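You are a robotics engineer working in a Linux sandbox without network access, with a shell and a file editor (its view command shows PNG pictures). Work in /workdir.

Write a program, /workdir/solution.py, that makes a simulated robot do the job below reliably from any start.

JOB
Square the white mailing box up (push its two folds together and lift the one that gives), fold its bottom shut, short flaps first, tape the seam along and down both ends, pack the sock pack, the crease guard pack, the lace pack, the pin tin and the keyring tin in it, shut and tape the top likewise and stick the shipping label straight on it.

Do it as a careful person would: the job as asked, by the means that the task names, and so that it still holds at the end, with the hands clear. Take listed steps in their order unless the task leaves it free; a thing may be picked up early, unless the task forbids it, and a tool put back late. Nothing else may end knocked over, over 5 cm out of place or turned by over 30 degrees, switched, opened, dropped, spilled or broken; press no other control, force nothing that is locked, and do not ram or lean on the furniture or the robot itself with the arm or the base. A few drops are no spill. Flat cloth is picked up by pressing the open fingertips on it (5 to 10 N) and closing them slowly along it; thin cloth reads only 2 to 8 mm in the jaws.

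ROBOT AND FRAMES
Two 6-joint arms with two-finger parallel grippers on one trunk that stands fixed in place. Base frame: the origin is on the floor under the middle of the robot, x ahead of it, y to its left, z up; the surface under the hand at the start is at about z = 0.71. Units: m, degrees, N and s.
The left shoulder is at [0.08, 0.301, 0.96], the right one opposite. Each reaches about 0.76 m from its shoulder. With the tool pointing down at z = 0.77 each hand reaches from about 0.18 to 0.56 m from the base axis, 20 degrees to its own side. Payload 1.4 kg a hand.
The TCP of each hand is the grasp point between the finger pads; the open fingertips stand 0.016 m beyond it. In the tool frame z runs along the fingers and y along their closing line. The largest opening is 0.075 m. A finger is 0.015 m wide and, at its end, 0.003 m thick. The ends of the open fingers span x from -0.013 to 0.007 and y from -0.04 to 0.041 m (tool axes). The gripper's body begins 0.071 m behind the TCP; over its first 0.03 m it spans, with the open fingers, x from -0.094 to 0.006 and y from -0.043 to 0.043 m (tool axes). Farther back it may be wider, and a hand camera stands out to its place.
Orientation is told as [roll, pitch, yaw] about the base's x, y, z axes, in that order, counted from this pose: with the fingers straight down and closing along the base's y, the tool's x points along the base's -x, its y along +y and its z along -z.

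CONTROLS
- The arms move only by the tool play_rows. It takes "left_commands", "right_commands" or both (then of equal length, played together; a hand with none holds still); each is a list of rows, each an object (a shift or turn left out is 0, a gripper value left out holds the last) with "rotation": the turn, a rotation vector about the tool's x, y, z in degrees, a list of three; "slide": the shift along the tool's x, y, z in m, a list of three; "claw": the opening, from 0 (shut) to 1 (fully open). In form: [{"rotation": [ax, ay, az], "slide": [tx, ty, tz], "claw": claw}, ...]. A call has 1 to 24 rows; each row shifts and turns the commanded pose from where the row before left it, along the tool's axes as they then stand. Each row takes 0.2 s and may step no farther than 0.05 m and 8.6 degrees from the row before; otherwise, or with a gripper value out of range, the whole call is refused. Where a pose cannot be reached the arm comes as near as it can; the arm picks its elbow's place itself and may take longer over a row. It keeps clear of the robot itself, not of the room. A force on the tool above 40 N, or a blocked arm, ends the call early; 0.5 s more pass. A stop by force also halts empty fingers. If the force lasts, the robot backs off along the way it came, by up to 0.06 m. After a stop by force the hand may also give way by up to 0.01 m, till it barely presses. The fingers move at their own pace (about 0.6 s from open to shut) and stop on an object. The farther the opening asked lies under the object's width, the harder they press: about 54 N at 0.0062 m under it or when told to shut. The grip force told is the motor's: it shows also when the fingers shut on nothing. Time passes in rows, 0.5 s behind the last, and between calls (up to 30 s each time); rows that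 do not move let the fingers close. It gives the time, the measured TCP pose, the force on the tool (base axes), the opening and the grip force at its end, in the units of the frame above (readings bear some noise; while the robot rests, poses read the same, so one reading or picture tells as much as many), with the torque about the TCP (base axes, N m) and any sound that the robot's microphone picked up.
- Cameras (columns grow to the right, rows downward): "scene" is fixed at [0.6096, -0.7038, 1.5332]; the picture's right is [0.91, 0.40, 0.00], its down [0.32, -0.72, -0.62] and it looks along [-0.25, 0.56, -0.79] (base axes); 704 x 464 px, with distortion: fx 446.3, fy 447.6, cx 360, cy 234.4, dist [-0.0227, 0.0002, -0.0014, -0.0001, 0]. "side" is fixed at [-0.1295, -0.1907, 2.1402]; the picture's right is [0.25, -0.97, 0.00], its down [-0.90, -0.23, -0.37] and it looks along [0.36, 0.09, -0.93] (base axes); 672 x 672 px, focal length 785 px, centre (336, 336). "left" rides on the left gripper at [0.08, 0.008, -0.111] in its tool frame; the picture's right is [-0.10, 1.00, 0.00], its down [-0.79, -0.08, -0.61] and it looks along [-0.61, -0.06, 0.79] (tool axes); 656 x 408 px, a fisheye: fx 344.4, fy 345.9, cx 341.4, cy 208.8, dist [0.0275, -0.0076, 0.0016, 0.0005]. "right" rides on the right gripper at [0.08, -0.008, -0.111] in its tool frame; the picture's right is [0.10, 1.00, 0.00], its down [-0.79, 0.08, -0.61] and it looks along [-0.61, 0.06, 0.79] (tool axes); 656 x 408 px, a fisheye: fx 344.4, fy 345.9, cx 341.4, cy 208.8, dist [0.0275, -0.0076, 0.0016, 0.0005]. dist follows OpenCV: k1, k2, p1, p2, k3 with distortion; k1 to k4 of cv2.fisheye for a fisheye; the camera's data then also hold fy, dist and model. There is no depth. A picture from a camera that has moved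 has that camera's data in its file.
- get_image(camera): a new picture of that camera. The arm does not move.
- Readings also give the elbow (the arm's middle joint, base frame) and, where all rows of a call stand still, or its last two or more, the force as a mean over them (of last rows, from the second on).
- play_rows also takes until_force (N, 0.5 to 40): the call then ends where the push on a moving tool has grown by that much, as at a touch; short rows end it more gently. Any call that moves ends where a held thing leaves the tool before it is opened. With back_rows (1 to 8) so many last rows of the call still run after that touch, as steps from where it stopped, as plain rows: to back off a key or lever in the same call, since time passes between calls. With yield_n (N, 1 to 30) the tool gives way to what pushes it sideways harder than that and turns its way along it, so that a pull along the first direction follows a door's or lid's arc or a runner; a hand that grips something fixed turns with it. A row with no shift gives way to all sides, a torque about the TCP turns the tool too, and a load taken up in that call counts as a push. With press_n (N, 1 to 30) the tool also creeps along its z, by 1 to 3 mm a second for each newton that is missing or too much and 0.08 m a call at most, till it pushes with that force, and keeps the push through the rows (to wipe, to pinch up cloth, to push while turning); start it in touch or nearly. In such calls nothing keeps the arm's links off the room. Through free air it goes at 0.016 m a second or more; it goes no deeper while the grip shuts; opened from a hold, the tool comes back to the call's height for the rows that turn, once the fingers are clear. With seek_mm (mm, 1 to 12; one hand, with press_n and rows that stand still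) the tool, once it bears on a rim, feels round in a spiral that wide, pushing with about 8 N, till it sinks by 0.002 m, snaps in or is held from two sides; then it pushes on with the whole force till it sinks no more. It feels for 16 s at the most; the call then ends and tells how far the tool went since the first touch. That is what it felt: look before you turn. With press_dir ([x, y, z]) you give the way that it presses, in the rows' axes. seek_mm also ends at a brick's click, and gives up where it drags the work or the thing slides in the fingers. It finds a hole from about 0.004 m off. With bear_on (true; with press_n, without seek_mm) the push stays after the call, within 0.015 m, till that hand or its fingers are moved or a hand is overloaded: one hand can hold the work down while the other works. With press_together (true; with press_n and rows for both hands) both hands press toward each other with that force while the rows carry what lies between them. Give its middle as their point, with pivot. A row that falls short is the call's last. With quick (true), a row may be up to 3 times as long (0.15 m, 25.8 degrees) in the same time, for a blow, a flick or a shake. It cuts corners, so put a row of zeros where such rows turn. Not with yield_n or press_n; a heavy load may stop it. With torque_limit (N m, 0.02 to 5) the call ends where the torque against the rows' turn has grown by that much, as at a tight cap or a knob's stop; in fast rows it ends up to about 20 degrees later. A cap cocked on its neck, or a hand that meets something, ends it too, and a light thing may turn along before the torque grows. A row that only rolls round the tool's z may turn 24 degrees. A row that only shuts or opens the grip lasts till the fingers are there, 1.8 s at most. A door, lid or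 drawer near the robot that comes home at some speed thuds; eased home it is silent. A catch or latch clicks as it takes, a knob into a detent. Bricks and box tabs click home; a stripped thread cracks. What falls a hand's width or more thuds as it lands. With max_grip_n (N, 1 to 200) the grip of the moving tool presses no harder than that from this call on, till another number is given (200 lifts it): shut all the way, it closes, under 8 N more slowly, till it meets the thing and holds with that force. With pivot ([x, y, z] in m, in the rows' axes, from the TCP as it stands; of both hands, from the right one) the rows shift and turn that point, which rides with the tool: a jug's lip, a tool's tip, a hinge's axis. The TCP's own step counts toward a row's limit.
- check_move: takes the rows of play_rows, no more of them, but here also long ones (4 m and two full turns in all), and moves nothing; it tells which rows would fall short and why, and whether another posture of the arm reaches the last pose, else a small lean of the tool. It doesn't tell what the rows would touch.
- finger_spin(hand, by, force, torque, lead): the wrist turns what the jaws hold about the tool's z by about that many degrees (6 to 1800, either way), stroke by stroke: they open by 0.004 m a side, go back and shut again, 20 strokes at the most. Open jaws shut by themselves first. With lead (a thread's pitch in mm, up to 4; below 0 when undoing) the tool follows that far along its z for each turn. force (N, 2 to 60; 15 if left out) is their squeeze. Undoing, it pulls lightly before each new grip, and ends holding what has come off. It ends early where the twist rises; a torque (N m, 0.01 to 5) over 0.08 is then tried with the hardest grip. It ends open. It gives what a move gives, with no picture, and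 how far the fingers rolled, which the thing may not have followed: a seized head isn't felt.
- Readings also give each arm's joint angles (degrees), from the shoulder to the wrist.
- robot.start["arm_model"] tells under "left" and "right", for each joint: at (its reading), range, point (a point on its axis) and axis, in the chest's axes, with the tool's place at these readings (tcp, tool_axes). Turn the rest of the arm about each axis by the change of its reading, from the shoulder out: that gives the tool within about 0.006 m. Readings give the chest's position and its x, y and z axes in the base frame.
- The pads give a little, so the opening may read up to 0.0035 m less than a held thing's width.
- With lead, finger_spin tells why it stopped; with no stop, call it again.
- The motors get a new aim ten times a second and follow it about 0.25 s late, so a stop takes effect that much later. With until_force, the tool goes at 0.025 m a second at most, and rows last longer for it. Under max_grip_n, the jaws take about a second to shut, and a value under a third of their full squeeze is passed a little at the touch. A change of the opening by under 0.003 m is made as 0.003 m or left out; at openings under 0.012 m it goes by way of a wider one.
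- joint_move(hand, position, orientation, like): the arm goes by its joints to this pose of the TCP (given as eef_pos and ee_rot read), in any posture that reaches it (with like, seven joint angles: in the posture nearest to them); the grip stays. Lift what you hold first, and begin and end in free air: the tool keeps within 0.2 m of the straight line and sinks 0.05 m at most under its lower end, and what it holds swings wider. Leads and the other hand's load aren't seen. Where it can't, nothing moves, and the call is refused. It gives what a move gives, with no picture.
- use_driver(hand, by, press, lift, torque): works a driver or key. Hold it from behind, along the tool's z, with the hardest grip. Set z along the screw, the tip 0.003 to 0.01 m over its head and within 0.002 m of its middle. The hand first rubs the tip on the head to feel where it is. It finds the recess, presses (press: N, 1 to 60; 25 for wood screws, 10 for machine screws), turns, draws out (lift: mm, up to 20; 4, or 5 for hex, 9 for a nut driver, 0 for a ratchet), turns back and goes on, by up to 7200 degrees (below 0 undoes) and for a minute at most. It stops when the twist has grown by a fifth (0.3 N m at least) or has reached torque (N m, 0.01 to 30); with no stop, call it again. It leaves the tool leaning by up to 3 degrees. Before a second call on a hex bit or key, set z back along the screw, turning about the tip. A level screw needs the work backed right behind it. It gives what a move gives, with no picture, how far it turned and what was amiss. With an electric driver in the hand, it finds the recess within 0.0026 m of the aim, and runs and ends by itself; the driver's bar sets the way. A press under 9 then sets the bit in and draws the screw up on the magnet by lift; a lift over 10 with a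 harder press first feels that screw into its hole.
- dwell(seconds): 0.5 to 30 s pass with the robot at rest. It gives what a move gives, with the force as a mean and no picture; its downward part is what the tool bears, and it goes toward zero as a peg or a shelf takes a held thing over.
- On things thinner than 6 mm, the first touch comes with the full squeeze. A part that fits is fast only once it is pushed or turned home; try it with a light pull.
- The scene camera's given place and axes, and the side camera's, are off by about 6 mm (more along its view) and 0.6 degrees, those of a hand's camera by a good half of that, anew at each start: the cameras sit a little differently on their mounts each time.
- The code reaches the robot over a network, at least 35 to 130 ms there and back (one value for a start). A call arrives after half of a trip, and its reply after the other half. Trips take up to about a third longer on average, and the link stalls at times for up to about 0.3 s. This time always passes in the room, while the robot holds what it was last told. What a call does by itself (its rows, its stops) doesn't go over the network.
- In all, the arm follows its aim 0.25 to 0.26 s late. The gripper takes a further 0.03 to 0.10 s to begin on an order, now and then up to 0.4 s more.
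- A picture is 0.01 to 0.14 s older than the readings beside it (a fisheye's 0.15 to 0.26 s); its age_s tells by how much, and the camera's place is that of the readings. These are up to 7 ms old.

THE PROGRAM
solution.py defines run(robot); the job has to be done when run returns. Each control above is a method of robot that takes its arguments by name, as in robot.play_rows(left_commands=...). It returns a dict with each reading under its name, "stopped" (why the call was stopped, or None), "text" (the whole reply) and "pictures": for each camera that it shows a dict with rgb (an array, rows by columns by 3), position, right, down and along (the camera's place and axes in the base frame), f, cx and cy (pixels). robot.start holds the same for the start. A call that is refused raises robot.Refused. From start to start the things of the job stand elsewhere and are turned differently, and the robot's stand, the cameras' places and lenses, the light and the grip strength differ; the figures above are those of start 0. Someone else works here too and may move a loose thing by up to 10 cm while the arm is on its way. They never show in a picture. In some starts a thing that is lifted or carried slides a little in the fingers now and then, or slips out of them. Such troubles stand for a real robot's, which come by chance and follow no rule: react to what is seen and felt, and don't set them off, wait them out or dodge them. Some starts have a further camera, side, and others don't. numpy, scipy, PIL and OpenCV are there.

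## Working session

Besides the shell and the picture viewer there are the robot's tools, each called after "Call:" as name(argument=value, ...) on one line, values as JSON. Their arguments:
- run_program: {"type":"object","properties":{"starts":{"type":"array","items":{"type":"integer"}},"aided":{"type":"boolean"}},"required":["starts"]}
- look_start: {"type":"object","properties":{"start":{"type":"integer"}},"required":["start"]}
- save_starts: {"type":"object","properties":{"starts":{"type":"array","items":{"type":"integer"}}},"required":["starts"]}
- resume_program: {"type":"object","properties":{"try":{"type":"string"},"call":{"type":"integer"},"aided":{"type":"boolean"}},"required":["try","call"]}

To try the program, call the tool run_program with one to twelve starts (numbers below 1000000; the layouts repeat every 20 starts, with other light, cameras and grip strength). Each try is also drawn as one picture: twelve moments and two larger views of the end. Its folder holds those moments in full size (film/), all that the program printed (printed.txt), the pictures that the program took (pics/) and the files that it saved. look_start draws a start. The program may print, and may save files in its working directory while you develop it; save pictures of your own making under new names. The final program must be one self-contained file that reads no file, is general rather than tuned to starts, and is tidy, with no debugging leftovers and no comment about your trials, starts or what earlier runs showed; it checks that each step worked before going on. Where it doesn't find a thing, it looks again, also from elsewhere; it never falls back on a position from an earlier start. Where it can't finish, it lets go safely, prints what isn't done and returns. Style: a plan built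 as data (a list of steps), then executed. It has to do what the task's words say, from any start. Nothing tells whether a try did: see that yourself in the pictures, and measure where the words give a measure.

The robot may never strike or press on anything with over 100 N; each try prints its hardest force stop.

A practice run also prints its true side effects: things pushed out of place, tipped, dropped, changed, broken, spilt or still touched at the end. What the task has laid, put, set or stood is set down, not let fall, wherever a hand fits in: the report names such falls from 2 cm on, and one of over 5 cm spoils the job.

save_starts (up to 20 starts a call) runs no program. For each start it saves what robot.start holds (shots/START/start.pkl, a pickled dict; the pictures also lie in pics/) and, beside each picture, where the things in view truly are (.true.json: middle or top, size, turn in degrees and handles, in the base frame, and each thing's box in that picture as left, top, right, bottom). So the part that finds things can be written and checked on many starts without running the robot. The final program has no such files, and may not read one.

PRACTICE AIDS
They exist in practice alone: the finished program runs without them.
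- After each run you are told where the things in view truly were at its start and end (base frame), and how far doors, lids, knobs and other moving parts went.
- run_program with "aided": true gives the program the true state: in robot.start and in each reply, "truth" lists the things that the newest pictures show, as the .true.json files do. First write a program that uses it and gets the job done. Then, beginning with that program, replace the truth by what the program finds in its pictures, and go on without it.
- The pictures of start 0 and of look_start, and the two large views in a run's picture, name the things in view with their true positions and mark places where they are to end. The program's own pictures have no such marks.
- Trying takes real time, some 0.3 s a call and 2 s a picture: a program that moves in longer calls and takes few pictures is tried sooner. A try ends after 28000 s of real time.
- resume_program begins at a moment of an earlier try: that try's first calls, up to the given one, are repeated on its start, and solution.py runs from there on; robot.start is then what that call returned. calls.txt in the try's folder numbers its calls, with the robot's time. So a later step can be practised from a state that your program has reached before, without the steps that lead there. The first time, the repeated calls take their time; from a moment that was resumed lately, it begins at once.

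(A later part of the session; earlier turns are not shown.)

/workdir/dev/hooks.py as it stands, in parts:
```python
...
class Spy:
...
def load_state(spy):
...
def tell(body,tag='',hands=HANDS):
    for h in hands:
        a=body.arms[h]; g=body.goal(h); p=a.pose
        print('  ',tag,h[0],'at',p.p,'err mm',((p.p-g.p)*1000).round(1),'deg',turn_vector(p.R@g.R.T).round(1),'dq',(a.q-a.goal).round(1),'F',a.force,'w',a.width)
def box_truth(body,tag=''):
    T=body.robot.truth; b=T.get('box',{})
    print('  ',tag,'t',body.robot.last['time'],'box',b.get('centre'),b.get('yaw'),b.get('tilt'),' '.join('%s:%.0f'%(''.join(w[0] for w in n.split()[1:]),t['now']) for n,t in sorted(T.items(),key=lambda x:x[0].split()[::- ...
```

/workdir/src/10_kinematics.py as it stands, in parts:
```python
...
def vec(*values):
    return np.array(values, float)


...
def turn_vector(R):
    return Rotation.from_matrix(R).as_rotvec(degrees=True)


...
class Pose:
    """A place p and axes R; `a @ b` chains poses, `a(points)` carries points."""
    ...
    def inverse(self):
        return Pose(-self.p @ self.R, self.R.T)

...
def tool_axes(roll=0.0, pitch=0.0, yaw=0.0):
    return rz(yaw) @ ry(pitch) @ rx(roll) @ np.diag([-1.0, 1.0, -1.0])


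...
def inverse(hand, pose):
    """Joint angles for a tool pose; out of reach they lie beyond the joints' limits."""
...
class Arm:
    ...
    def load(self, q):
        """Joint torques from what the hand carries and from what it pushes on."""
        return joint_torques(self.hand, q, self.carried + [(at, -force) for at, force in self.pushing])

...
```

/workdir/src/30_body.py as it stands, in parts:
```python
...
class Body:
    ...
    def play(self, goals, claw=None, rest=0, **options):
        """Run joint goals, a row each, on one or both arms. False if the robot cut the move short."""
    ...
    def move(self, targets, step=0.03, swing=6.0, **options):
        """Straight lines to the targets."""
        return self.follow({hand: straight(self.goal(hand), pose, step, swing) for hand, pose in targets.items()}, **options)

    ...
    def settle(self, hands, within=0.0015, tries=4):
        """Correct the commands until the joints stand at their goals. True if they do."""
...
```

```bash
cd /workdir && cat src/20_cameras.py src/30_body.py
```

```text
# ---------------------------------------------------------------- cameras

GRIPPER_OUTLINE = {
    'left': [(238, 160), (256, 170), (260, 330), (415, 315), (410, 160), (426, 145), (500, 215), (575, 305),
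             (540, 408), (140, 408), (108, 315), (170, 240)],
    'right': [(255, 145), (272, 160), (268, 305), (410, 322), (408, 170), (424, 165), (490, 230), (552, 315),
              (530, 408), (150, 408), (112, 305), (180, 225)]}


class View:
    """A picture with its camera's lens and pose."""

    def __init__(self, name, data):
        self.name = name
        self.rgb = np.ascontiguousarray(data['rgb'])
        u, _, vt = np.linalg.svd(np.column_stack([data['right'], data['down'], data['along']]))
        self.pose = Pose(data['position'], u @ vt)
        self.focal = vec(data['f'], data.get('fy', data['f']))
        self.centre = vec(data['cx'], data['cy'])
        self.dist = np.array(data.get('dist', np.zeros(5)), float)
        self.fisheye = data.get('model') == 'fisheye'
        self.size = vec(*self.rgb.shape[1::-1])

    def pixels(self, local):
        x, y, z = local[..., 0], local[..., 1], local[..., 2]
        k = self.dist
        if self.fisheye:
            r = np.hypot(x, y) + 1e-9
            t = np.arctan2(r, z)
            t2 = np.minimum(t * t, 2.5)
            gain = t * (1 + t2 * (k[0] + t2 * (k[1] + t2 * (k[2] + t2 * k[3])))) / r
            u, v = x * gain, y * gain
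        else:
            z = np.maximum(z, 1e-3)
            x, y = x / z, y / z
            r2 = np.minimum(x * x + y * y, 2.5)
            gain = 1 + r2 * (k[0] + r2 * (k[1] + r2 * k[4]))
            u = x * gain + 2 * k[2] * x * y + k[3] * (r2 + 2 * x * x)
            v = y * gain + k[2] * (r2 + 2 * y * y) + 2 * k[3] * x * y
        return np.stack([u, v], axis=-1) * self.focal + self.centre

    def project(self, points):
        return self.pixels((np.asarray(points) - self.pose.p) @ self.pose.R)

    def bearings(self, pixels):
        """Unit rays through pixels, in the camera's axes."""
        want = (np.asarray(pixels, float) - self.centre) / self.focal
        guess = want.copy()
        for _ in range(8):
            r = np.linalg.norm(guess, axis=-1, keepdims=True) + 1e-9
            rays = np.concatenate([guess * np.sin(r) / r, np.cos(r)] if self.fisheye else [guess, np.ones_like(r)], axis=-1)
            guess = guess + want - (self.pixels(rays) - self.centre) / self.focal
        return unit(rays)

    def on_level(self, pixels, height):
        rays = self.bearings(pixels) @ self.pose.R.T
        return self.pose.p + rays * ((height - self.pose.p[2]) / rays[..., 2:])

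    def open_mask(self):
        """255 where the camera's own gripper does not cover the picture."""
        mask = np.full(self.rgb.shape[:2], 255, np.uint8)
        if self.name in GRIPPER_OUTLINE:
            cv2.fillPoly(mask, [np.array(GRIPPER_OUTLINE[self.name], np.int32)], 0)
        return mask


def sample(image, pixels):
    """Bilinear values of an image at an array of pixels; zero outside it."""
    flat = np.asarray(pixels, np.float32).reshape(-1, 2)
    padded = np.concatenate([flat, np.zeros((-len(flat) % 256 or 256, 2), np.float32)]).reshape(-1, 256, 2)
    values = cv2.remap(image, np.clip(padded, -9, 9999), None, cv2.INTER_LINEAR)
    return values.reshape((-1,) + image.shape[2:])[:len(flat)].reshape(np.shape(pixels)[:-1] + image.shape[2:])


# ---------------------------------------------------------------- self-calibration from pictures of the room

# Per arm: joint offsets, camera shift and turn on its mount, base shift and tilt.
ARM_SPREAD = vec(0.7, 0.4, 0.5, 2, 2, 2, 0.004, 0.004, 0.004, 0.25, 0.25, 0.25, 0.01, 0.003, 0.003, 0.15, 0.3)
ARM_TYPICAL = vec(0, 0.3, 0.2, *np.zeros(13), -0.85)


def features(view):
    grey = cv2.cvtColor(view.rgb, cv2.COLOR_RGB2GRAY)
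    grey = (255 * (grey / 255.0) ** 0.7).astype(np.uint8)
    points, marks = cv2.SIFT_create(1000, contrastThreshold=0.02).detectAndCompute(grey, view.open_mask())
    if len(points) < 2:
        return np.zeros((0, 3)), np.zeros((0, 128), np.float32)
    return view.bearings(np.array([p.pt for p in points]) - 0.25), np.sqrt(marks / marks.sum(axis=1, keepdims=True))


def match(a, b, pose_a, pose_b):
    """Indices of features of two pictures that show the same points."""
    nothing = np.zeros(0, int), np.zeros(0, int)
    if min(len(a[0]), len(b[0])) < 12:
        return nothing
    alike = a[1] @ b[1].T
    i, j = np.arange(len(alike)), alike.argmax(axis=1)
    best, mutual = alike[i, j], alike.argmax(axis=0)[j] == i
    alike[i, j] = 0
    normals = unit(cross(pose_b.p - pose_a.p, a[0] @ pose_a.R.T) + 1e-9)
    keep = mutual & (1 - best < 0.64 * (1 - alike.max(axis=1)))
    keep &= np.abs(np.sum(normals * (b[0][j] @ pose_b.R.T), axis=1)) < 0.2
    i, j = i[keep], j[keep]
    if len(i) < 12:
        return nothing
    _, good = cv2.findEssentialMat(a[0][i, :2] / a[0][i, 2:], b[0][j, :2] / b[0][j, 2:], np.eye(3), cv2.RANSAC, 0.99, 0.004, 200)
    if good is None or good.sum() < 10:
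        return nothing
    return i[good.ravel() > 0], j[good.ravel() > 0]


def link_features(views):
    """For each sighting of a point seen three times or more: its picture, its point and its bearing."""
    found = [features(view) for view in views]
    first = np.cumsum([0] + [len(f[0]) for f in found])
    pairs = [np.array(match(found[a], found[b], views[a].pose, views[b].pose)) + [[first[a]], [first[b]]]
             for a in range(len(views)) for b in range(a)]
    i, j = np.hstack(pairs)
    point = connected_components(sparse.coo_matrix((np.ones(len(i)), (i, j)), shape=(first[-1],) * 2), directed=False)[1]
    picture = np.repeat(np.arange(len(views)), np.diff(first))
    keep = np.bincount(point)[point] >= 3
    return picture[keep], np.unique(point[keep], return_inverse=True)[1], np.vstack([f[0] for f in found])[keep]


def skew(v):
    return np.swapaxes(cross(v[:, None, :], np.eye(3)[None]), 1, 2)


def totals(index, values):
    out = np.zeros((index.max() + 1,) + values.shape[1:])
    np.add.at(out, index, values)
    return out


def bundle_adjust(model, count, picture, point, bearing):
    """Fit `count` parameters to the sightings. model(x) gives camera places, axes and further residuals."""
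    x = np.zeros(count)
    places, axes, _ = model(x)
    rays = np.einsum('nij,nj->ni', axes[picture], bearing)
    across = np.eye(3) - rays[:, :, None] * rays[:, None, :]
    world = np.linalg.solve(totals(point, across + 1e-5 * np.eye(3)), totals(
        point, np.einsum('nij,nj->ni', across, places[picture]) + 1e-5 * (places[picture] + rays))[..., None])[..., 0]
    rows = np.broadcast_to(picture[:, None, None] * 6 + np.arange(6)[:, None], (len(point), 6, 3)).ravel()
    columns = np.broadcast_to(point[:, None, None] * 3 + np.arange(3), (len(point), 6, 3)).ravel()
    shape = (6 * len(places), 3 * len(world))
    for step in range(20):
        places, axes, extra = model(x)
        if step % 5 == 0:
            nudged = [model(x + 1e-3 * e) for e in np.eye(count)]
            slope = np.column_stack([np.hstack([p - places, np.radians(turn_vector(R @ axes.transpose(0, 2, 1)))]).ravel()
                                     for p, R, _ in nudged]) / 1e-3
            extra_slope = np.column_stack([e - extra for _, _, e in nudged]) / 1e-3
        offset = world[point] - places[picture]
        distance = np.linalg.norm(offset, axis=1)
        toward = offset / distance[:, None]
        rays = np.einsum('nij,nj->ni', axes[picture], bearing)
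        miss = (toward - rays) * 345
        size = np.linalg.norm(miss, axis=1)
        scale = max(1.0, 30 * 0.7 ** step)
        root = (0.5 / np.hypot(scale, size))[:, None, None]
        by_point = root * (np.eye(3) - toward[:, :, None] * toward[:, None, :]) * (345 / distance)[:, None, None]
        by_camera = np.concatenate([-by_point, root * skew(rays) * 345], axis=2).transpose(0, 2, 1)
        miss = root * miss[..., None]
        normal = totals(point, by_point @ by_point)
        normal += np.eye(3) * (1 + np.trace(normal, axis1=1, axis2=2) * (1e-3 if step < 8 else 1e-5))[:, None, None]
        freedom = np.linalg.inv(normal)
        pull = totals(point, by_point @ miss)
        coupling = by_camera @ by_point
        W = sparse.csr_matrix((coupling.ravel(), (rows, columns)), shape)
        reduced = sparse.csr_matrix(((coupling @ freedom[point]).ravel(), (rows, columns)), shape)
        own, drive = np.zeros((len(places), 6, 6)), np.zeros((len(places), 6, 1))
        np.add.at(own, picture, by_camera @ by_camera.transpose(0, 2, 1))
        np.add.at(drive, picture, by_camera @ miss)
        S = (sparse.block_diag(list(own)) - reduced @ W.T).toarray()
        change = -np.linalg.solve(slope.T @ S @ slope + extra_slope.T @ extra_slope,
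                                  slope.T @ (drive.ravel() - reduced @ pull.ravel()) + extra_slope.T @ extra)
        world -= (freedom @ (pull + (W.T @ (slope @ change)).reshape(-1, 3, 1)))[..., 0]
        x += change
    return x, size < 2, world


def calibrate(arms, shots):
    """Fit both arms' offsets, bases and camera mounts to `shots`: (view, link angles, pose read) each."""
    views = [view for view, _, _ in shots]
    told = {}
    for hand in HANDS:
        mounts = [reading.inverse() @ view.pose for view, _, reading in shots if view.name == hand]
        told[hand] = Pose(np.mean([m.p for m in mounts], axis=0), Rotation.from_matrix([m.R for m in mounts]).mean().as_matrix())

    def unpack(x):
        parts = {}
        for hand, v in zip(HANDS, x.reshape(2, -1) * ARM_SPREAD + ARM_TYPICAL):
            base = Pose().turned(turn((*v[15:], 0)), shoulder(hand)).shifted(v[12:15])
            parts[hand] = v[:6], base, Pose(told[hand].p + v[6:9], turn(v[9:12]) @ told[hand].R)
        return parts

    def model(x):
        parts = unpack(x)
        tools = [parts[view.name][1] @ forward(view.name, q + parts[view.name][0]) for view, q, _ in shots]
        cameras = [tool @ parts[view.name][2] for tool, view in zip(tools, views)]
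        astray = [(tool.p - reading.p) / 0.01 for tool, (_, _, reading) in zip(tools, shots)]
        return np.array([c.p for c in cameras]), np.array([c.R for c in cameras]), np.concatenate([x, *astray])

    picture, point, bearing = link_features(views)
    if len(picture) < 300:
        raise Failed('the hand cameras show too little to calibrate the arms')
    x, fits, _ = bundle_adjust(model, 2 * len(ARM_SPREAD), picture, point, bearing)
    for hand, (offsets, base, mount) in unpack(x).items():
        arms[hand].offsets, arms[hand].base, arms[hand].mount = offsets, base, mount
    for view, place, axes in zip(views, *model(x)[:2]):
        view.pose = Pose(place, axes)
    return fits


# ---------------------------------------------------------------- moving and looking

def straight(start, end, step=0.03, swing=6.0):
    """Poses along a straight line, without the first."""
    distance, angle = start.gap(end)
    count = max(1, int(np.ceil(max(distance / step, angle / swing))))
    return [start.toward(end, i / count) for i in range(1, count + 1)]


def stretched(path, count):
    """A path of joint angles spread over `count` rows, without its first point."""
    path = np.array(path)
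    at = np.linspace(0, len(path) - 1, count + 1)[1:]
    return np.column_stack([np.interp(at, np.arange(len(path)), column) for column in path.T])


class Body:
    """Both arms and all cameras. Poses given to it are true poses; it allows for friction and load."""

    def __init__(self, robot):
        self.robot = robot
        self.arms = {hand: Arm(hand, robot.start) for hand in HANDS}
        self.fixed = {name: View(name, data).pose for name, data in robot.start['pictures'].items() if name not in HANDS}
        self.interrupted = None

    def call(self, control, **arguments):
        reply = getattr(self.robot, control)(**arguments)
        for arm in self.arms.values():
            arm.read(reply)
        return reply

    def pose(self, hand):
        return self.arms[hand].pose

    def goal(self, hand):
        return self.arms[hand].pose_at(self.arms[hand].goal)

    def commands(self, hand, goals):
        """Motor angles that bring the joints to `goals`, one after the other."""
        arm, out = self.arms[hand], []
        for q in goals:
            arm.slide = np.clip(arm.slide + (q - arm.goal) / 0.3, -1, 1)
            arm.goal = q
            out.append(np.clip(q + DEAD_BAND * arm.slide - arm.load(q) / STIFFNESS + arm.trim, JOINT_LOW, JOINT_HIGH))
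        return out

    def play(self, goals, claw=None, rest=0, **options):
        """Run joint goals, a row each, on one or both arms. False if the robot cut the move short."""
        count = max(len(path) for path in goals.values())
        aims = {}
        for hand, path in goals.items():
            path = stretched([self.arms[hand].goal, *path], count)
            aims[hand] = [self.arms[hand].aim] + [forward(hand, q) for q in self.commands(hand, path)]
        rows = {hand: [] for hand in goals}
        for i in range(count):
            gaps = [a[i].gap(a[i + 1]) for a in aims.values()]
            parts = max(1, *(int(np.ceil(max(distance / 0.048, angle / 8.4))) for distance, angle in gaps))
            for hand, a in aims.items():
                between = [a[i].toward(a[i + 1], k / parts) for k in range(parts)] + [a[i + 1]]
                for before, after in zip(between, between[1:]):
                    change = before.inverse() @ after
                    rows[hand].append({'slide': change.p.tolist(), 'rotation': turn_vector(change.R).tolist()})
        for hand in goals:
            rows[hand] += [{} for _ in range(rest)]
            self.arms[hand].aim = aims[hand][-1]
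            if claw is not None:
                rows[hand][0]['claw'] = float(np.clip(claw / 0.075, 0, 1))
        for first in range(0, len(rows[hand]), 24):
            reply = self.call('play_rows', **{h + '_commands': r[first:first + 24] for h, r in rows.items()}, **options)
            short = [f'{key}: {value}' for key, value in reply.items() if 'out of reach' in key or 'short' in key]
            if reply['stopped'] or short:
                self.interrupted = reply['stopped'] or short[0]
                for hand in goals:
                    self.take_up(hand)
                return False
        return True

    def take_up(self, hand):
        """Make the robot's commanded pose known again after it changed it by itself."""
        arm = self.arms[hand]
        reply = self.call('dwell', seconds=0.5)
        arm.aim, arm.goal, arm.trim, arm.slide = arm.reading, arm.q, np.zeros(6), np.zeros(6)
        try:
            self.call('joint_move', hand=hand, position=list(reply[hand + '_eef_pos']),
                      orientation=list(reply[hand + '_ee_rot']), like=list(reply[hand + '_joint angles']))
        except self.robot.Refused:
            pass

    def joint_path(self, hand, poses):
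        goals = [self.arms[hand].solve(pose) for pose in poses]
        if min(joint_margin(q) for q in goals) < -1.5:
            raise Failed(f'the {hand} hand cannot reach where it has to go')
        return goals

    def follow(self, paths, **options):
        """Run tool poses, a row each."""
        return self.play({hand: self.joint_path(hand, poses) for hand, poses in paths.items()}, **options)

    def move(self, targets, step=0.03, swing=6.0, **options):
        """Straight lines to the targets."""
        return self.follow({hand: straight(self.goal(hand), pose, step, swing) for hand, pose in targets.items()}, **options)

    def swing(self, targets, **options):
        """To the targets with every joint turning evenly."""
        paths = {}
        for hand, pose in targets.items():
            start, end = self.arms[hand].goal, self.joint_path(hand, [pose])[0]
            paths[hand] = stretched([start, end], max(1, int(np.ceil(np.max(np.abs(end - start) / vec(5, 4, 4, 7, 7, 7))))))
        return self.play(paths, **options)

    def settle(self, hands, within=0.0015, tries=4):
        """Correct the commands until the joints stand at their goals. True if they do."""
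        self.play({hand: [self.arms[hand].goal] for hand in hands}, rest=1)
        for _ in range(tries):
            off = {}
            for hand in hands:
                arm = self.arms[hand]
                distance, angle = forward(hand, arm.goal).gap(arm.reading)
                if distance > within or angle > 400 * within:
                    miss = np.clip(arm.goal - arm.q, -6, 6)
                    fix = np.abs(miss) > 0.15
                    arm.trim = arm.trim + 0.85 * miss * fix
                    arm.slide = np.where(fix, np.sign(miss), arm.slide)
                    off[hand] = [arm.goal]
            if not off:
                return True
            self.play(off, rest=2)
        return False

    def grip(self, hands, width, force=200):
        self.play({hand: [self.arms[hand].goal] for hand in hands}, claw=width, rest=4, max_grip_n=force)

    def look(self, name):
        view = View(name, self.robot.get_image(camera=name)['pictures'][name])
        if name in self.fixed:
            view.pose = self.fixed[name]
        elif self.arms[name].mount is not None:
            view.pose = self.pose(name) @ self.arms[name].mount
        return view


def placed(hand, x, y, z, roll=0.0, pitch=0.0, yaw=0.0):
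    """A pose given for the left hand, mirrored for the right one."""
    s = SIDE[hand]
    return Pose((x, s * y, z), tool_axes(s * roll, pitch, s * yaw))


OUTER_VIEWS = [(0.30, 0.42, 0.98, 0, 0, 0), (0.38, 0.44, 0.91, 0, 10, -55), (0.30, 0.32, 0.92, -40, -15, -30),
               (0.39, 0.36, 0.90, 10, 8, 25), (0.33, 0.36, 1.08, 0, -45, -25)]
INNER_VIEWS = [(0.30, 0.10, 0.98, 0, 0, 0), (0.33, 0.05, 0.91, -5, 0, -85), (0.33, 0.24, 0.98, 35, -25, 10),
               (0.35, 0.10, 0.90, 5, 0, 35), (0.30, 0.12, 0.95, -35, -10, 10)]
REST = (0.27, 0.45, 0.99, 0, -5, -15)


def survey(body):
    """Photograph the table from many postures and calibrate the arms by it. Gives the pictures."""
    shots = []
    body.swing({hand: placed(hand, *REST) for hand in HANDS}, claw=0.075)
    for inner in HANDS:
        for near, far in zip(INNER_VIEWS, OUTER_VIEWS):
            body.swing({inner: placed(inner, *near), OTHER[inner]: placed(OTHER[inner], *far)}, rest=5)
            for hand, arm in body.arms.items():
                shots.append((body.look(hand), arm.link_angles(), arm.reading))
        body.swing({hand: placed(hand, *REST) for hand in HANDS})
    calibrate(body.arms, shots)
    return [view for view, _, _ in shots]
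```

```bash
cd /workdir && cat dev/hooks.py dev/env.py dev/x1.py tools/build.py tools/p tools/mont.py
```

```text
# ================= DEV ONLY
import os,sys,pickle,time,glob,json,traceback
np.set_printoptions(precision=3,suppress=True,linewidth=200)
_G=globals()
class _P(pickle.Pickler):
    def persistent_id(s,o):
        if isinstance(o,type) and _G.get(o.__name__) is o and o.__module__==_P.__module__: return o.__name__
class _U(pickle.Unpickler):
    def persistent_load(s,n): return _G[n]
def pdump(o,f):
    with open(f,'wb') as h: _P(h).dump(o)
def pload(f):
    with open(f,'rb') as h: return _U(h).load()
class Spy:
    def __init__(s,robot): s.r=robot; s.start=robot.start; s.Refused=robot.Refused; s.last=robot.start; s.truth={}; s.n=0; s.note(robot.start); s.known=None; s.trace=[]
    def note(s,r):
        for t in r.get('truth') or []: s.truth[t['name'].replace('white mailing ','')]=t
    def __getattr__(s,name):
        f=getattr(s.r,name)
        def g(**kw):
            r=f(**kw); s.note(r); s.n+=1
            if 'time' in r: s.last=r
            ex={k:v for k,v in r.items() if not(k.endswith(('_eef_pos','_ee_rot','_ft_force','_ft_torque','_width','_grip_force','_joint angles','_elbow','_mean force')) or k in('stopped','text','time','truth','pictures','chest position','chest axes','taken') or 'allow a turn' in k)}
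            if ex or r.get('stopped'): print('  !!',r.get('time'),name,ex,r.get('stopped'))
            return r
        return g
def state_key(r): return '/workdir/state/%s.pkl'%('_'.join('%.3f'%v for v in [*r['left_eef_pos'],*r['right_eef_pos']])+'_t%.0f'%r['time'])
def save_state(body,extra,tag):
    body.call('dwell',seconds=0.5); spy=body.robot; os.makedirs('/workdir/state',exist_ok=True); body.robot=None
    pdump((body,extra,tag,spy.n,{h:spy.last[h+'_eef_pos'] for h in HANDS},spy.last['time']),state_key(spy.last)); body.robot=spy
    print('== STATE',tag,'call',spy.n,'time',spy.last['time'],flush=True)
def load_state(spy):
    best=None
    for f in glob.glob('/workdir/state/*.pkl'):
        v=os.path.basename(f)[:-4].split('_'); dt=abs(float(v[-1][1:])-spy.start['time'])
        d=np.abs(np.array(v[:6],float)-np.r_[spy.start['left_eef_pos'],spy.start['right_eef_pos']]).max()
        if dt<40 and d<0.004 and(best is None or d+dt*1e-3<best[0]): best=(d+dt*1e-3,f)
    body,extra,tag,n,_,_=pload(best[1]); body.robot=spy; spy.n=n
    for a in body.arms.values(): a.read(spy.start)
    print('== RESUMED',tag,best); return body,extra,tag
def tell(body,tag='',hands=HANDS):
    for h in hands:
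        a=body.arms[h]; g=body.goal(h); p=a.pose
        print('  ',tag,h[0],'at',p.p,'err mm',((p.p-g.p)*1000).round(1),'deg',turn_vector(p.R@g.R.T).round(1),'dq',(a.q-a.goal).round(1),'F',a.force,'w',a.width)
def box_truth(body,tag=''):
    T=body.robot.truth; b=T.get('box',{})
    print('  ',tag,'t',body.robot.last['time'],'box',b.get('centre'),b.get('yaw'),b.get('tilt'),' '.join('%s:%.0f'%(''.join(w[0] for w in n.split()[1:]),t['now']) for n,t in sorted(T.items(),key=lambda x:x[0].split()[::-1]) if 'now' in t))
import glob,os
os.environ['OPENBLAS_NUM_THREADS']='1'
for _f in sorted(glob.glob('/workdir/src/*.py'))+['/workdir/dev/hooks.py']: exec(compile(open(_f).read(),_f,'exec'))
sys.path.insert(0,'/workdir/tools')
from mont import mont
def run(robot):
    spy=Spy(robot); body=Body(spy)
    views=survey(body)
    pdump(views+[body.look(n) for n in body.fixed],'views.pkl')
    for h,a in body.arms.items(): print(h,a.offsets,a.base.p,turn_vector(a.base.R),a.mount.p)
    body.settle(HANDS); tell(body)
    save_state(body,{},'surveyed')
    # accuracy and stiffness
    for p in ([0.3,-0.24,0.85],[0.36,-0.2,0.80],[0.25,-0.275,0.76]):
        body.move({'right':Pose(p,tool_axes())},claw=0,rest=2); tell(body,'moved',['right']); body.settle(['right']); tell(body,'settled',['right'])
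    for z in (0.74,0.733,0.729,0.726,0.723,0.72,0.715,0.71,0.70):
        body.move({'right':Pose([0.25,-0.275,z],tool_axes())},rest=2); tell(body,'z %.3f'%z,['right'])
    body.move({'right':Pose([0.25,-0.275,0.727],tool_axes())},rest=2)
    for f in ([0,0,-10],[0,0,-20],[4,0,-20],[-4,0,-20],[0,4,-20],[0,-4,-20]):
        a=body.arms['right']; a.pushing=[(vec(0,0,0.016),np.array(f,float))]; body.play({'right':[a.goal]},rest=3); tell(body,str(f),['right']); print(spy.last['right_ft_torque'],(inverse('right',a.aim)-a.q).round(1))
    a.pushing=[]; body.move({'right':Pose([0.3,-0.3,0.9],tool_axes())}); box_truth(body)
import sys,glob
parts=[open(f).read() for f in sorted(glob.glob('/workdir/src/*.py'))]
for f in sys.argv[1:]: parts.append(open('/workdir/dev/'+f).read())
open('/workdir/solution.py','w').write(''.join(parts)); compile(''.join(parts),'s','exec')
#!/bin/bash
# print latest run's output
d=$(ls -d /workdir/runs/*|tail -1); n=$(basename $d | cut -d_ -f1)
for x in /workdir/runs/${n}_*; do echo "# $x"; cut -c1-${W:-230} $x/printed.txt; done
import sys, cv2, numpy as np
def mont(files, out, cols=3, scale=1.0, label=True):
    ims=[]
    for f in files:
        im=cv2.imread(f) if isinstance(f,str) else f
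        if im is None: continue
        im=cv2.resize(im,None,fx=scale,fy=scale,interpolation=cv2.INTER_AREA if scale<1 else cv2.INTER_CUBIC)
        if label and isinstance(f,str): cv2.putText(im,'/'.join(f.split('/')[-3:]),(4,14),0,0.45,(0,255,255),1)
        ims.append(im)
    h=max(i.shape[0] for i in ims); w=max(i.shape[1] for i in ims)
    rows=(len(ims)+cols-1)//cols
    M=np.zeros((rows*h,cols*w,3),np.uint8)
    for k,i in enumerate(ims):
        M[(k//cols)*h:(k//cols)*h+i.shape[0],(k%cols)*w:(k%cols)*w+i.shape[1]]=i
    cv2.imwrite(out,M)
if __name__=='__main__':
    mont(sys.argv[4:],sys.argv[1],int(sys.argv[2]),float(sys.argv[3]))
```

View /workdir/start0/pics/000_scene.png

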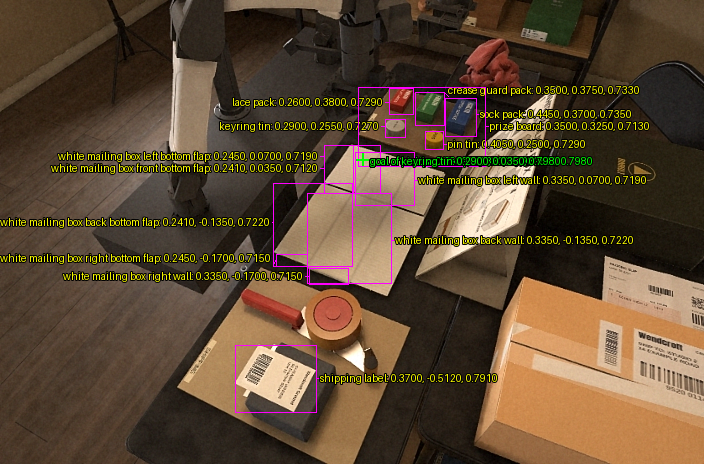

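View /workdir/start0/pics/000_side.png

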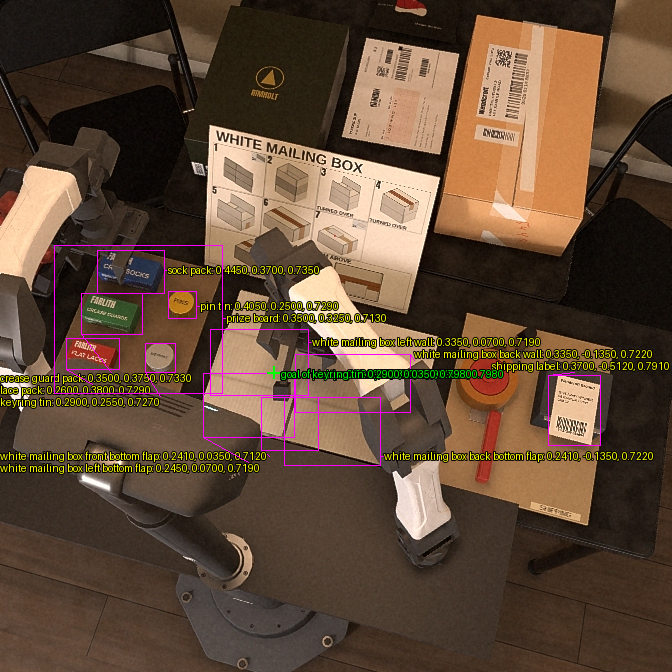

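```bash
cd /workdir && ls shots/0 shots/0/pics view runs/005_start0 runs/005_start0/pics | head -120; python3 -c "
import json
t=json.load(open('shots/0/pics/000_side.true.json'))
for x in (t if isinstance(t,list) else t.get('things',t)): print(x)
"
```

```text
runs/005_start0:
calls.txt
film
film.png
pics
printed.txt
solution.py
views.pkl

runs/005_start0/pics:
000_left.json
000_left.png
000_right.json
000_right.png
000_scene.json
000_scene.png
000_side.json
000_side.png
004_left.json
004_left.png
005_right.json
005_right.png
007_left.json
007_left.png
008_right.json
008_right.png
011_left.json
011_left.png
012_right.json
012_right.png
014_left.json
014_left.png
015_right.json
015_right.png
018_left.json
018_left.png
019_right.json
019_right.png
023_left.json
023_left.png
024_right.json
024_right.png
026_left.json
026_left.png
027_right.json
027_right.png
030_left.json
030_left.png
031_right.json
031_right.png
033_left.json
033_left.png
034_right.json
034_right.png
037_left.json
037_left.png
038_right.json
038_right.png
040_scene.json
040_scene.png
041_side.json
041_side.png

shots/0:
pics
start.pkl

shots/0/pics:
000_left.json
000_left.png
000_left.true.json
000_right.json
000_right.png
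000_right.true.json
000_scene.json
000_scene.png
000_scene.true.json
000_side.json
000_side.png
000_side.true.json

view:
a.png
b.png
med_left.png
med_right.png
{'name': 'white mailing box', 'centre': [0.335, 0.035, 0.712], 'size': [0.24, 0.101, 0.004], 'yaw': -90.0, 'tilt': 0, 'foot_top_z': [0.71, 0.713]}
{'name': 'sock pack', 'centre': [0.445, 0.37, 0.735], 'size': [0.115, 0.052, 0.038], 'yaw': -90.0, 'tilt': 0, 'foot_top_z': [0.716, 0.754], 'box': [97, 250, 164, 293]}
{'name': 'white mailing box inside', 'top': [0.29, 0.035, 0.798], 'size': [0.228, 0.158], 'yaw': -90.0}
{'name': 'crease guard pack', 'centre': [0.35, 0.375, 0.733], 'size': [0.1, 0.05, 0.034], 'yaw': -90.0, 'tilt': 0, 'foot_top_z': [0.716, 0.75], 'box': [81, 293, 142, 334]}
{'name': 'lace pack', 'centre': [0.26, 0.38, 0.729], 'size': [0.085, 0.042, 0.026], 'yaw': -90.0, 'tilt': 0, 'foot_top_z': [0.716, 0.742], 'box': [66, 338, 119, 369]}
{'name': 'pin tin', 'centre': [0.405, 0.25, 0.729], 'size': [0.05, 0.05, 0.026], 'yaw': -90.0, 'tilt': 0, 'foot_top_z': [0.716, 0.742], 'box': [168, 291, 196, 318]}
{'name': 'keyring tin', 'centre': [0.29, 0.255, 0.727], 'size': [0.054, 0.054, 0.022], 'yaw': -90.0, 'tilt': 0, 'foot_top_z': [0.716, 0.738], 'box': [145, 343, 175, 372]}
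{'name': 'shipping label', 'centre': [0.37, -0.512, 0.791], 'size': [0.076, 0.114, 0.0], 'yaw': -90.0, 'tilt': 0, 'foot_top_z': [0.79, 0.792], 'box': [548, 375, 600, 445]}
{'name': 'prize board', 'centre': [0.35, 0.325, 0.713], 'size': [0.25, 0.3, 0.006], 'yaw': -90.0, 'tilt': 0, 'foot_top_z': [0.71, 0.716], 'box': [54, 245, 222, 393]}
{'name': 'white mailing box back bottom flap', 'centre': [0.241, -0.135, 0.722], 'handles': [[0.206, -0.174, 0.722]], 'moves': 'turns', 'axis': [0.0, -1.0, 0.0], 'pivot': [0.284, -0.135, 0.722], 'now': 0.0, 'shut_open': [90.0, 0.0], 'box': [284, 397, 380, 465]}
{'name': 'white mailing box front bottom flap', 'centre': [0.241, 0.035, 0.712], 'handles': [[0.206, 0.074, 0.712]], 'moves': 'turns', 'axis': [0.0, 1.0, 0.0], 'pivot': [0.284, 0.035, 0.712], 'now': 0.0, 'shut_open': [90.0, 0.0], 'box': [261, 397, 318, 450]}
{'name': 'white mailing box left bottom flap', 'centre': [0.245, 0.07, 0.719], 'handles': [[0.21, 0.043, 0.72]], 'moves': 'turns', 'axis': [0.0, -1.0, 0.03], 'pivot': [0.288, 0.07, 0.719], 'now': 0.0, 'shut_open': [90.0, 0.0], 'box': [203, 373, 294, 437]}
{'name': 'white mailing box back wall', 'centre': [0.335, -0.135, 0.722], 'moves': 'turns', 'axis': [-1.0, 0.0, 0.0], 'pivot': [0.335, -0.255, 0.72], 'now': 178.0, 'shut_open': [90.0, 0.0], 'box': [295, 354, 410, 412]}
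{'name': 'white mailing box left wall', 'centre': [0.335, 0.07, 0.719], 'moves': 'turns', 'axis': [-1.0, 0.0, 0.0], 'pivot': [0.335, -0.015, 0.72], 'now': 2.0, 'shut_open': [90.0, 0.0], 'box': [210, 329, 308, 395]}
{'name': 'white mailing box right bottom flap', 'centre': [0.245, -0.17, 0.715], 'handles': [[0.21, -0.143, 0.714]], 'moves': 'turns', 'axis': [0.0, 1.0, -0.03], 'pivot': [0.288, -0.17, 0.715], 'now': -0.0, 'shut_open': [90.0, 0.0]}
{'name': 'white mailing box right wall', 'centre': [0.335, -0.17, 0.715], 'moves': 'turns', 'axis': [-1.0, 0.0, 0.0], 'pivot': [0.335, -0.085, 0.713], 'now': 2.0, 'shut_open': [90.0, 0.0]}
```

```bash
cd /workdir && python3 tools/mont.py view/a.png 2 1.0 runs/005_start0/pics/005_right.png runs/005_start0/pics/008_right.png runs/005_start0/pics/012_right.png runs/005_start0/pics/015_right.png runs/005_start0/pics/031_right.png runs/005_start0/pics/038_right.png
```

```text
(no output)
```

View /workdir/view/a.png

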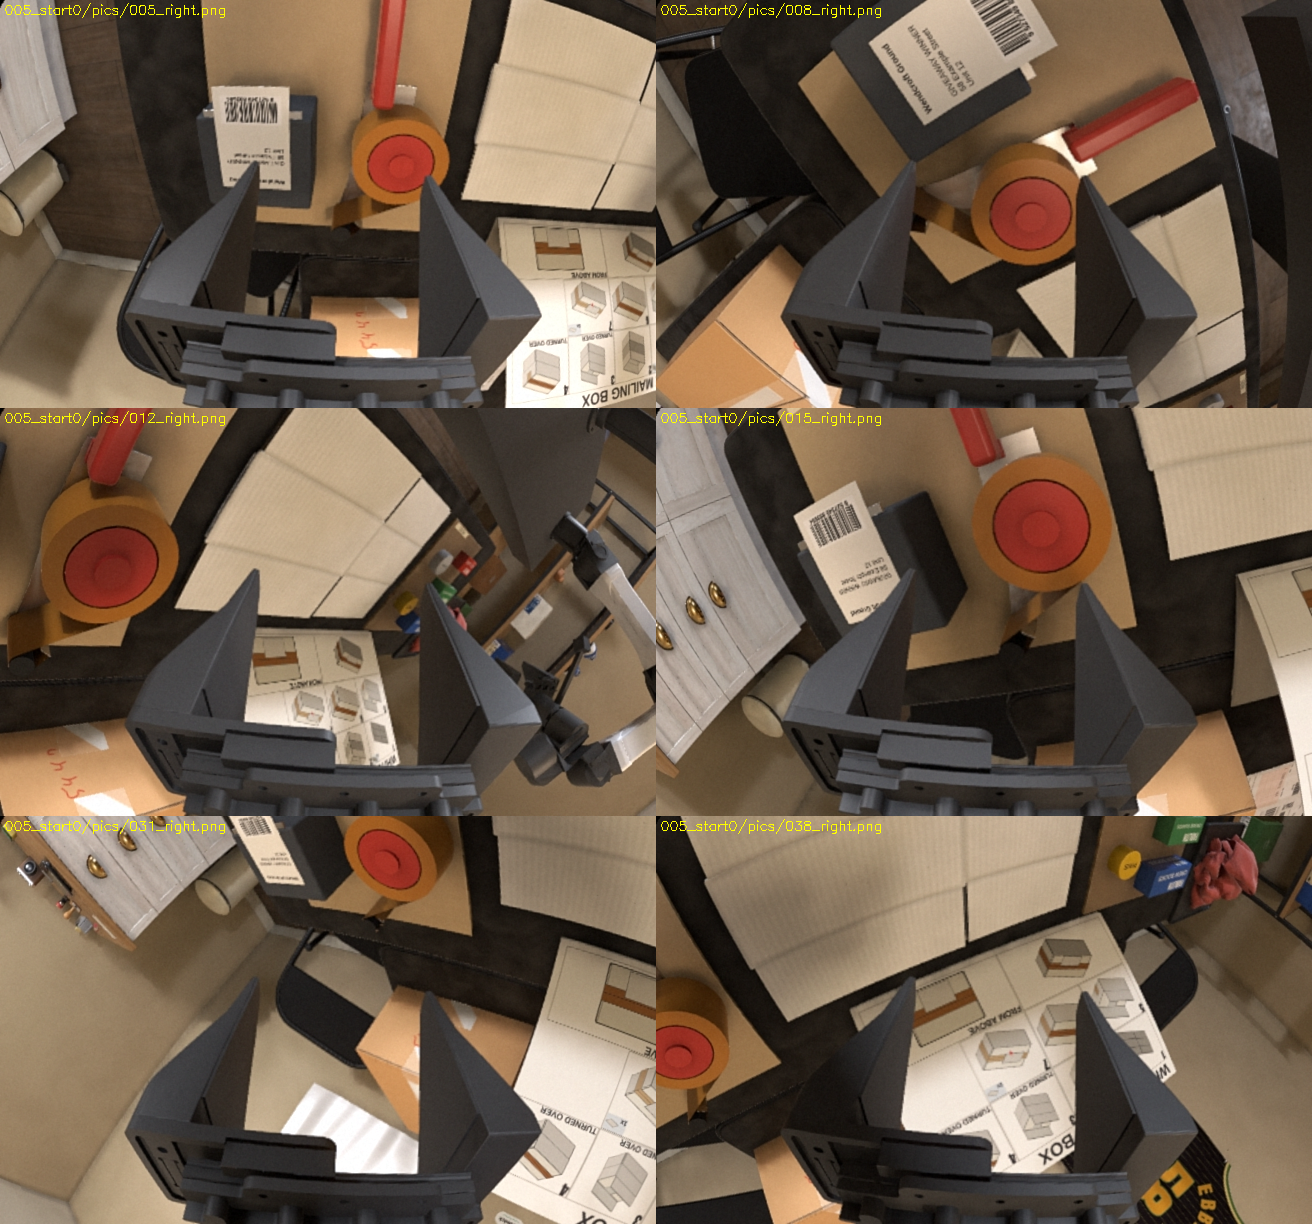

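```bash
cd /workdir && rm -f dev/cal*.pkl dev/tr*.pkl dev/free*.pkl && cat > dev/x2.py <<'EOF'
def run(robot):
    spy=Spy(robot); body,extra,tag=load_state(spy)
    a=body.arms['right']
    def chk(poses):
        rows=[];b=a.aim
        for p in poses:
            c=b.inverse()@p; rows.append({'slide':c.p.tolist(),'rotation':turn_vector(c.R).tolist()}); b=p
        return robot.check_move(right_commands=rows)
    f=open('chk.txt','w')
    first=True
    for rpy in ((0,0,0),(0,0,60),(0,0,-60),(0,20,0),(0,-20,0)):
      for y in (-0.40,-0.275,-0.15,0.0):
        for x in (0.17,0.21,0.25,0.29):
            zs=np.arange(0.94,0.70,-0.01)[:23]
            r=chk([Pose((0.3,y,0.94),tool_axes(*rpy))]+[Pose((x,y,z),tool_axes(*rpy)) for z in zs])
            if first: print(r.keys()); first=False
            f.write(repr((rpy,x,y,r['text']))+'\n')
    f.close()
    x,y=0.33,-0.275
    body.move({'right':Pose([x,y,0.85],tool_axes())},claw=0,rest=2);body.move({'right':Pose([x,y,0.76],tool_axes())},rest=2); tell(body,'moved',['right']); body.settle(['right']); tell(body,'settled',['right'])
    for z in (0.74,0.733,0.729,0.726,0.723,0.72,0.715,0.71,0.70):
        body.move({'right':Pose([x,y,z],tool_axes())},rest=2); tell(body,'z %.3f'%z,['right'])
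    body.move({'right':Pose([x,y,0.727],tool_axes())},rest=2)
    for f in ([0,0,-10],[0,0,-20],[4,0,-20],[-4,0,-20],[0,4,-20],[0,-4,-20]):
        a.pushing=[(vec(0,0,0.016),np.array(f,float))]; body.play({'right':[a.goal]},rest=3); tell(body,str(f),['right']); print(spy.last['right_ft_torque'],(inverse('right',a.aim)-a.q).round(1))
    a.pushing=[]; body.move({'right':Pose([0.3,-0.3,0.9],tool_axes())}); box_truth(body)
EOF
python3 tools/build.py hooks.py x2.py; tail -5 runs/005_start0/calls.txt; sed -n 38,45p runs/005_start0/calls.txt | cut -c1-150
```

```text
98 120.2 s joint_move
99 121.1 s play_rows
100 122.1 s dwell
101 122.9 s joint_move
102 124.7 s play_rows
38 60.5 s play_rows
39 61.6 s play_rows
40 62.8 s play_rows
41 63.9 s dwell
42 66.6 s play_rows
43 67.6 s play_rows
44 68.8 s play_rows
45 69.9 s play_rows
```

Call:
resume_program(try="005_start0", call=41, aided=true)

```text
start 0: the program ran to its end; ended at 100 s after 103 calls; force stops 0; side effects: none; picture: runs/006_start0/film.png
truly, at the start (base frame, m): white mailing box middle [0.335, 0.035, 0.712], turned -90.0 degrees; sock pack middle [0.445, 0.37, 0.735], turned -90.0 degrees; white mailing box inside top [0.29, 0.035, 0.798], turned -90.0 degrees; crease guard pack middle [0.35, 0.375, 0.733], turned -90.0 degrees; lace pack middle [0.26, 0.38, 0.729], turned -90.0 degrees; pin tin middle [0.405, 0.25, 0.729], turned -90.0 degrees; keyring tin middle [0.29, 0.255, 0.727], turned -90.0 degrees; shipping label middle [0.37, -0.512, 0.791], turned -90.0 degrees; prize board middle [0.35, 0.325, 0.713], turned -90.0 degrees; white mailing box back bottom flap middle [0.241, -0.135, 0.722], turned to 0.0 degrees (shut 90.0, open 0.0); white mailing box front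 bottom flap middle [0.241, 0.035, 0.712], turned to 0.0 degrees (shut 90.0, open 0.0); white mailing box left bottom flap middle [0.245, 0.07, 0.719], turned to 0.0 degrees (shut 90.0, open 0.0); white mailing box back wall middle [0.335, -0.135, 0.722], turned to 178.0 degrees (shut 90.0, open 0.0); white mailing box left wall middle [0.335, 0.07, 0.719], turned to 2.0 degrees (shut 90.0, open 0.0); white mailing box right bottom flap middle [0.245, -0.17, 0.715], turned to -0.0 degrees (shut 90.0, open 0.0); white mailing box right wall middle [0.335, -0.17, 0.715], turned to 2.0 degrees (shut 90.0, open 0.0)
truly, at the end (base frame, m): white mailing box middle [0.335, 0.035, 0.712], turned -90.0 degrees; sock pack middle [0.445, 0.37, 0.735], turned -90.0 degrees; white mailing box inside top [0.29, 0.035, 0.798], turned -90.0 degrees; crease guard pack middle [0.35, 0.375, 0.733], turned -90.0 degrees; lace pack middle [0.26, 0.38, 0.729], turned -90.0 degrees; pin tin middle [0.405, 0.25, 0.729], turned -90.0 degrees; keyring tin middle [0.29, 0.255, 0.727], turned -90.0 degrees; shipping label middle [0.37, -0.512, 0.791], turned -90.0 degrees; red tape gun middle [0.363, -0.365, 0.745], turned 0.0 degrees; white mailing box right wall middle [0.335, -0.17, 0.715], turned to 2.0 degrees (shut 90.0, open 0.0); white mailing box right bottom flap middle [0.245, -0.17, 0.715], turned to -0.0 degrees (shut 90.0, open 0.0); tan work board middle [0.365, -0.44, 0.713], turned -90.0 degrees; white mailing box back wall middle [0.335, -0.135, 0.722], turned to 178.0 degrees (shut 90.0, open 0.0); white mailing box back bottom flap middle [0.241, -0.135, 0.722], turned to 0.0 degrees (shut 90.0, open 0.0); white mailing box right top flap middle [0.425, -0.17, 0.715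], turned to -0.0 degrees (shut 90.0, open 0.0); label feeder middle [0.396, -0.512, 0.753], turned -90.0 degrees
truly, parts that move: white mailing box back bottom flap turns from 90 (shut) to 0 (open) degrees: 0 at the start, 0 to 0 on the way, 0 at the end; white mailing box front bottom flap turns from 90 (shut) to 0 (open) degrees: 0 at the start, 0 to 0 on the way, 0 at the end; white mailing box left bottom flap turns from 90 (shut) to 0 (open) degrees: 0 at the start, 0 to 0 on the way, 0 at the end; white mailing box back wall turns from 90 (shut) to 0 (open) degrees: 178 at the start, 178 to 178 on the way, 178 at the end; white mailing box left wall turns from 90 (shut) to 0 (open) degrees: 2 at the start, 2 to 2 on the way, 2 at the end; white mailing box right bottom flap turns from 90 (shut) to 0 (open) degrees: -0 at the start, -0 to -0 on the way, -0 at the end; white mailing box right wall turns from 90 (shut) to 0 (open) degrees: 2 at the start, 2 to 2 on the way, 2 at the end; white mailing box left top flap turns from 90 (shut) to 0 (open) degrees: 0 at the start, 0 to 0 on the way, 0 at the end
[ 0.2 -0.1 -0.3] dq [-0.1  0.   0.3 -0.4 -0.1  0.1] F [-0.1  0.1  1.8] w 0.0
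   z 0.733 r at [ 0.331 -0.276  0.733] err mm [ 0.9 -1.   0.1] deg [ 0.2 -0.4 -0.3] dq [-0.1 -0.2  0.3 -0.5 -0.1  0.1] F [0.7 0.1 1.6] w 0.0
   z 0.729 r at [ 0.331 -0.276  0.73 ] err mm [ 0.6 -0.5  0.6] deg [ 0.2 -0.3 -0.2] dq [-0.  -0.2  0.2 -0.3 -0.1  0.1] F [-0.2  0.3  1.4] w 0.0
   z 0.726 r at [ 0.331 -0.276  0.727] err mm [ 1.1 -0.9  0.9] deg [ 0.2 -0.4 -0.3] dq [-0.1 -0.3  0.2 -0.3 -0.1  0.1] F [-0.4  0.5  1.2] w 0.0
   z 0.723 r at [ 0.331 -0.275  0.726] err mm [ 1.1 -0.5  2.9] deg [ 0.2 -0.4 -0.2] dq [-0.1 -0.7  0.2  0.1 -0.1  0.1] F [-0.6 -1.1  5.3] w 0.0
   z 0.720 r at [ 0.332 -0.276  0.726] err mm [ 1.5 -1.2  5.8] deg [ 0.1 -0.5 -0.3] dq [-0.2 -1.2  0.2  0.5 -0.   0.1] F [ 0.4 -0.1  6.8] w 0.0
   z 0.715 r at [ 0.331 -0.276  0.725] err mm [ 1.1 -0.8 10.3] deg [ 0.1 -0.4 -0.2] dq [-0.1 -2.1  0.2  1.5 -0.   0.1] F [-1.2 -2.2 12.6] w 0.0
   z 0.710 r at [ 0.331 -0.276  0.725] err mm [ 1.3 -1.2 15. ] deg [ 0.1 -0.1 -0.3] dq [-0.2 -2.8 -0.1  2.8 -0.   0.1] F [-2.1 -0.3 17. ] w 0.0
   z 0.700 r at [ 0.332 -0.276  0.725] err mm [ 1.6 -1.2 24.7] deg [-0.   0.8 -0.3] dq [-0.2 -4.1 -1.1  6.  -0.   0.1] F [-2.8  0.2 25.1] w 0.0
   [0, 0, -10] r at [ 0.328 -0.276  0.726] err mm [-1.6 -1.4 -1.5] deg [ 0.   0.1 -0.3] dq [-0.1  0.1  0.3 -0.3 -0.   0.1] F [2.7 0.7 4.8] w 0.0
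[-0.06, 0.01, -0.01] [ 0.2  0.6  0.9 -1.7  0.6  0.4]
   [0, 0, -20] r at [ 0.328 -0.276  0.726] err mm [-1.9 -1.7 -2.3] deg [-0.1  0.1 -0.3] dq [-0.1  0.2  0.4 -0.5  0.1  0.1] F [ 1.6  1.1 14.7] w 0.0
[-0.01, 0.02, 0.01] [ 0.2  2.3  1.5 -4.2  1.   0.3]
   [4, 0, -20] r at [ 0.327 -0.276  0.727] err mm [-0.1 -1.6 -1.9] deg [-0.  -0.4 -0.3] dq [-0.1  0.   0.5 -0.9  0.1  0.1] F [-0.8 -0.3 14.2] w 0.0
[0.05, 0.18, -0.01] [ 0.1  1.8  0.1 -9.6  1.2  0.3]
   [-4, 0, -20] r at [ 0.326 -0.276  0.726] err mm [-6.  -1.6 -2.3] deg [-0.1  0.8 -0.2] dq [-0.   0.1  0.8 -0.2  0.1  0.1] F [ 4.7 -0.6 12.6] w 0.0
[0.01, -0.02, 0.04] [0.1 3.1 2.4 1.4 0.7 0.3]
   [0, 4, -20] r at [ 0.327 -0.276  0.726] err mm [-2.4  0.5 -2.3] deg [ 0.4  0.1 -0.2] dq [ 0.1  0.1  0.6 -0.7 -0.3  0.2] F [ 0.5 -3.5 15.1] w 0.0
[0.01, 0.03, 0.04] [ 0.7  2.3  1.2 -4.4 -2.8  1.2]
   [0, -4, -20] r at [ 0.328 -0.277  0.726] err mm [-2.1 -3.6 -2.4] deg [-0.4  0.  -0.5] dq [-0.3  0.1  0.6 -0.7  0.4  0.1] F [ 2.2  2.1 15. ] w 0.0
[0.1, 0.1, -0.03] [-0.4  2.4  1.4 -3.6  4.8 -0.7]
    t 99.7 box [0.335, 0.035, 0.712] -90.0 0 bbf:0 rbf:-0 btf:0 rtf:-0 bw:178 rw:2
```

```bash
cd /workdir && head -c 1500 runs/006_start0/printed.txt | head -5; head -2 runs/006_start0/chk.txt | cut -c1-1500
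```

```text
== RESUMED surveyed (np.float64(0.0005000000000000129), '/workdir/state/0.269_0.450_0.991_0.270_-0.451_0.992_t64.pkl')
dict_keys(['stopped', 'text', 'right hand would fall short', 'truth', 'pictures'])
   moved r at [ 0.332 -0.276  0.76 ] err mm [ 1.7 -0.8  0. ] deg [ 0.2 -0.1 -0.4] dq [-0.1  0.2 -0.3  0.  -0.1  0.2] F [0.1 0.4 2.4] w 0.0
   settled r at [ 0.329 -0.276  0.759] err mm [-0.9 -1.  -0.9] deg [ 0.1  0.2 -0.3] dq [-0.1  0.1  0.1 -0.1 -0.1  0.1] F [ 2.   0.1 -1.7] w 0.0
   z 0.740 r at [ 0.33  -0.276  0.739] err mm [-0.3 -1.  -0.7] deg [ 0.2 -0.1 -0.3] dq [-0.1  0.   0.3 -0.4 -0.1  0.1] F [-0.1  0.1  1.8] w 0.0
((0, 0, 0), 0.17, -0.4, "right hand would fall short: row 9, 10, 11, 12, 13, 14, 15, 16, 17, 18, 19, 20, 21, 22, 23, 24 (row 9: the arm would meet the robot's body; short by 0.005 m and 0.0 degrees; no clear posture reaches the last pose from here; it does with the tool turned by [21.0, 21.0, 0.0] degrees about the base axes)")
((0, 0, 0), 0.21, -0.4, "right hand would fall short: row 21, 22, 23, 24 (row 21: the arm would meet the robot's body; short by 0.005 m and 0.0 degrees; no clear posture reaches the last pose from here; it does with the tool turned by [0.0, 30.0, 0.0] degrees about the base axes)")
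```

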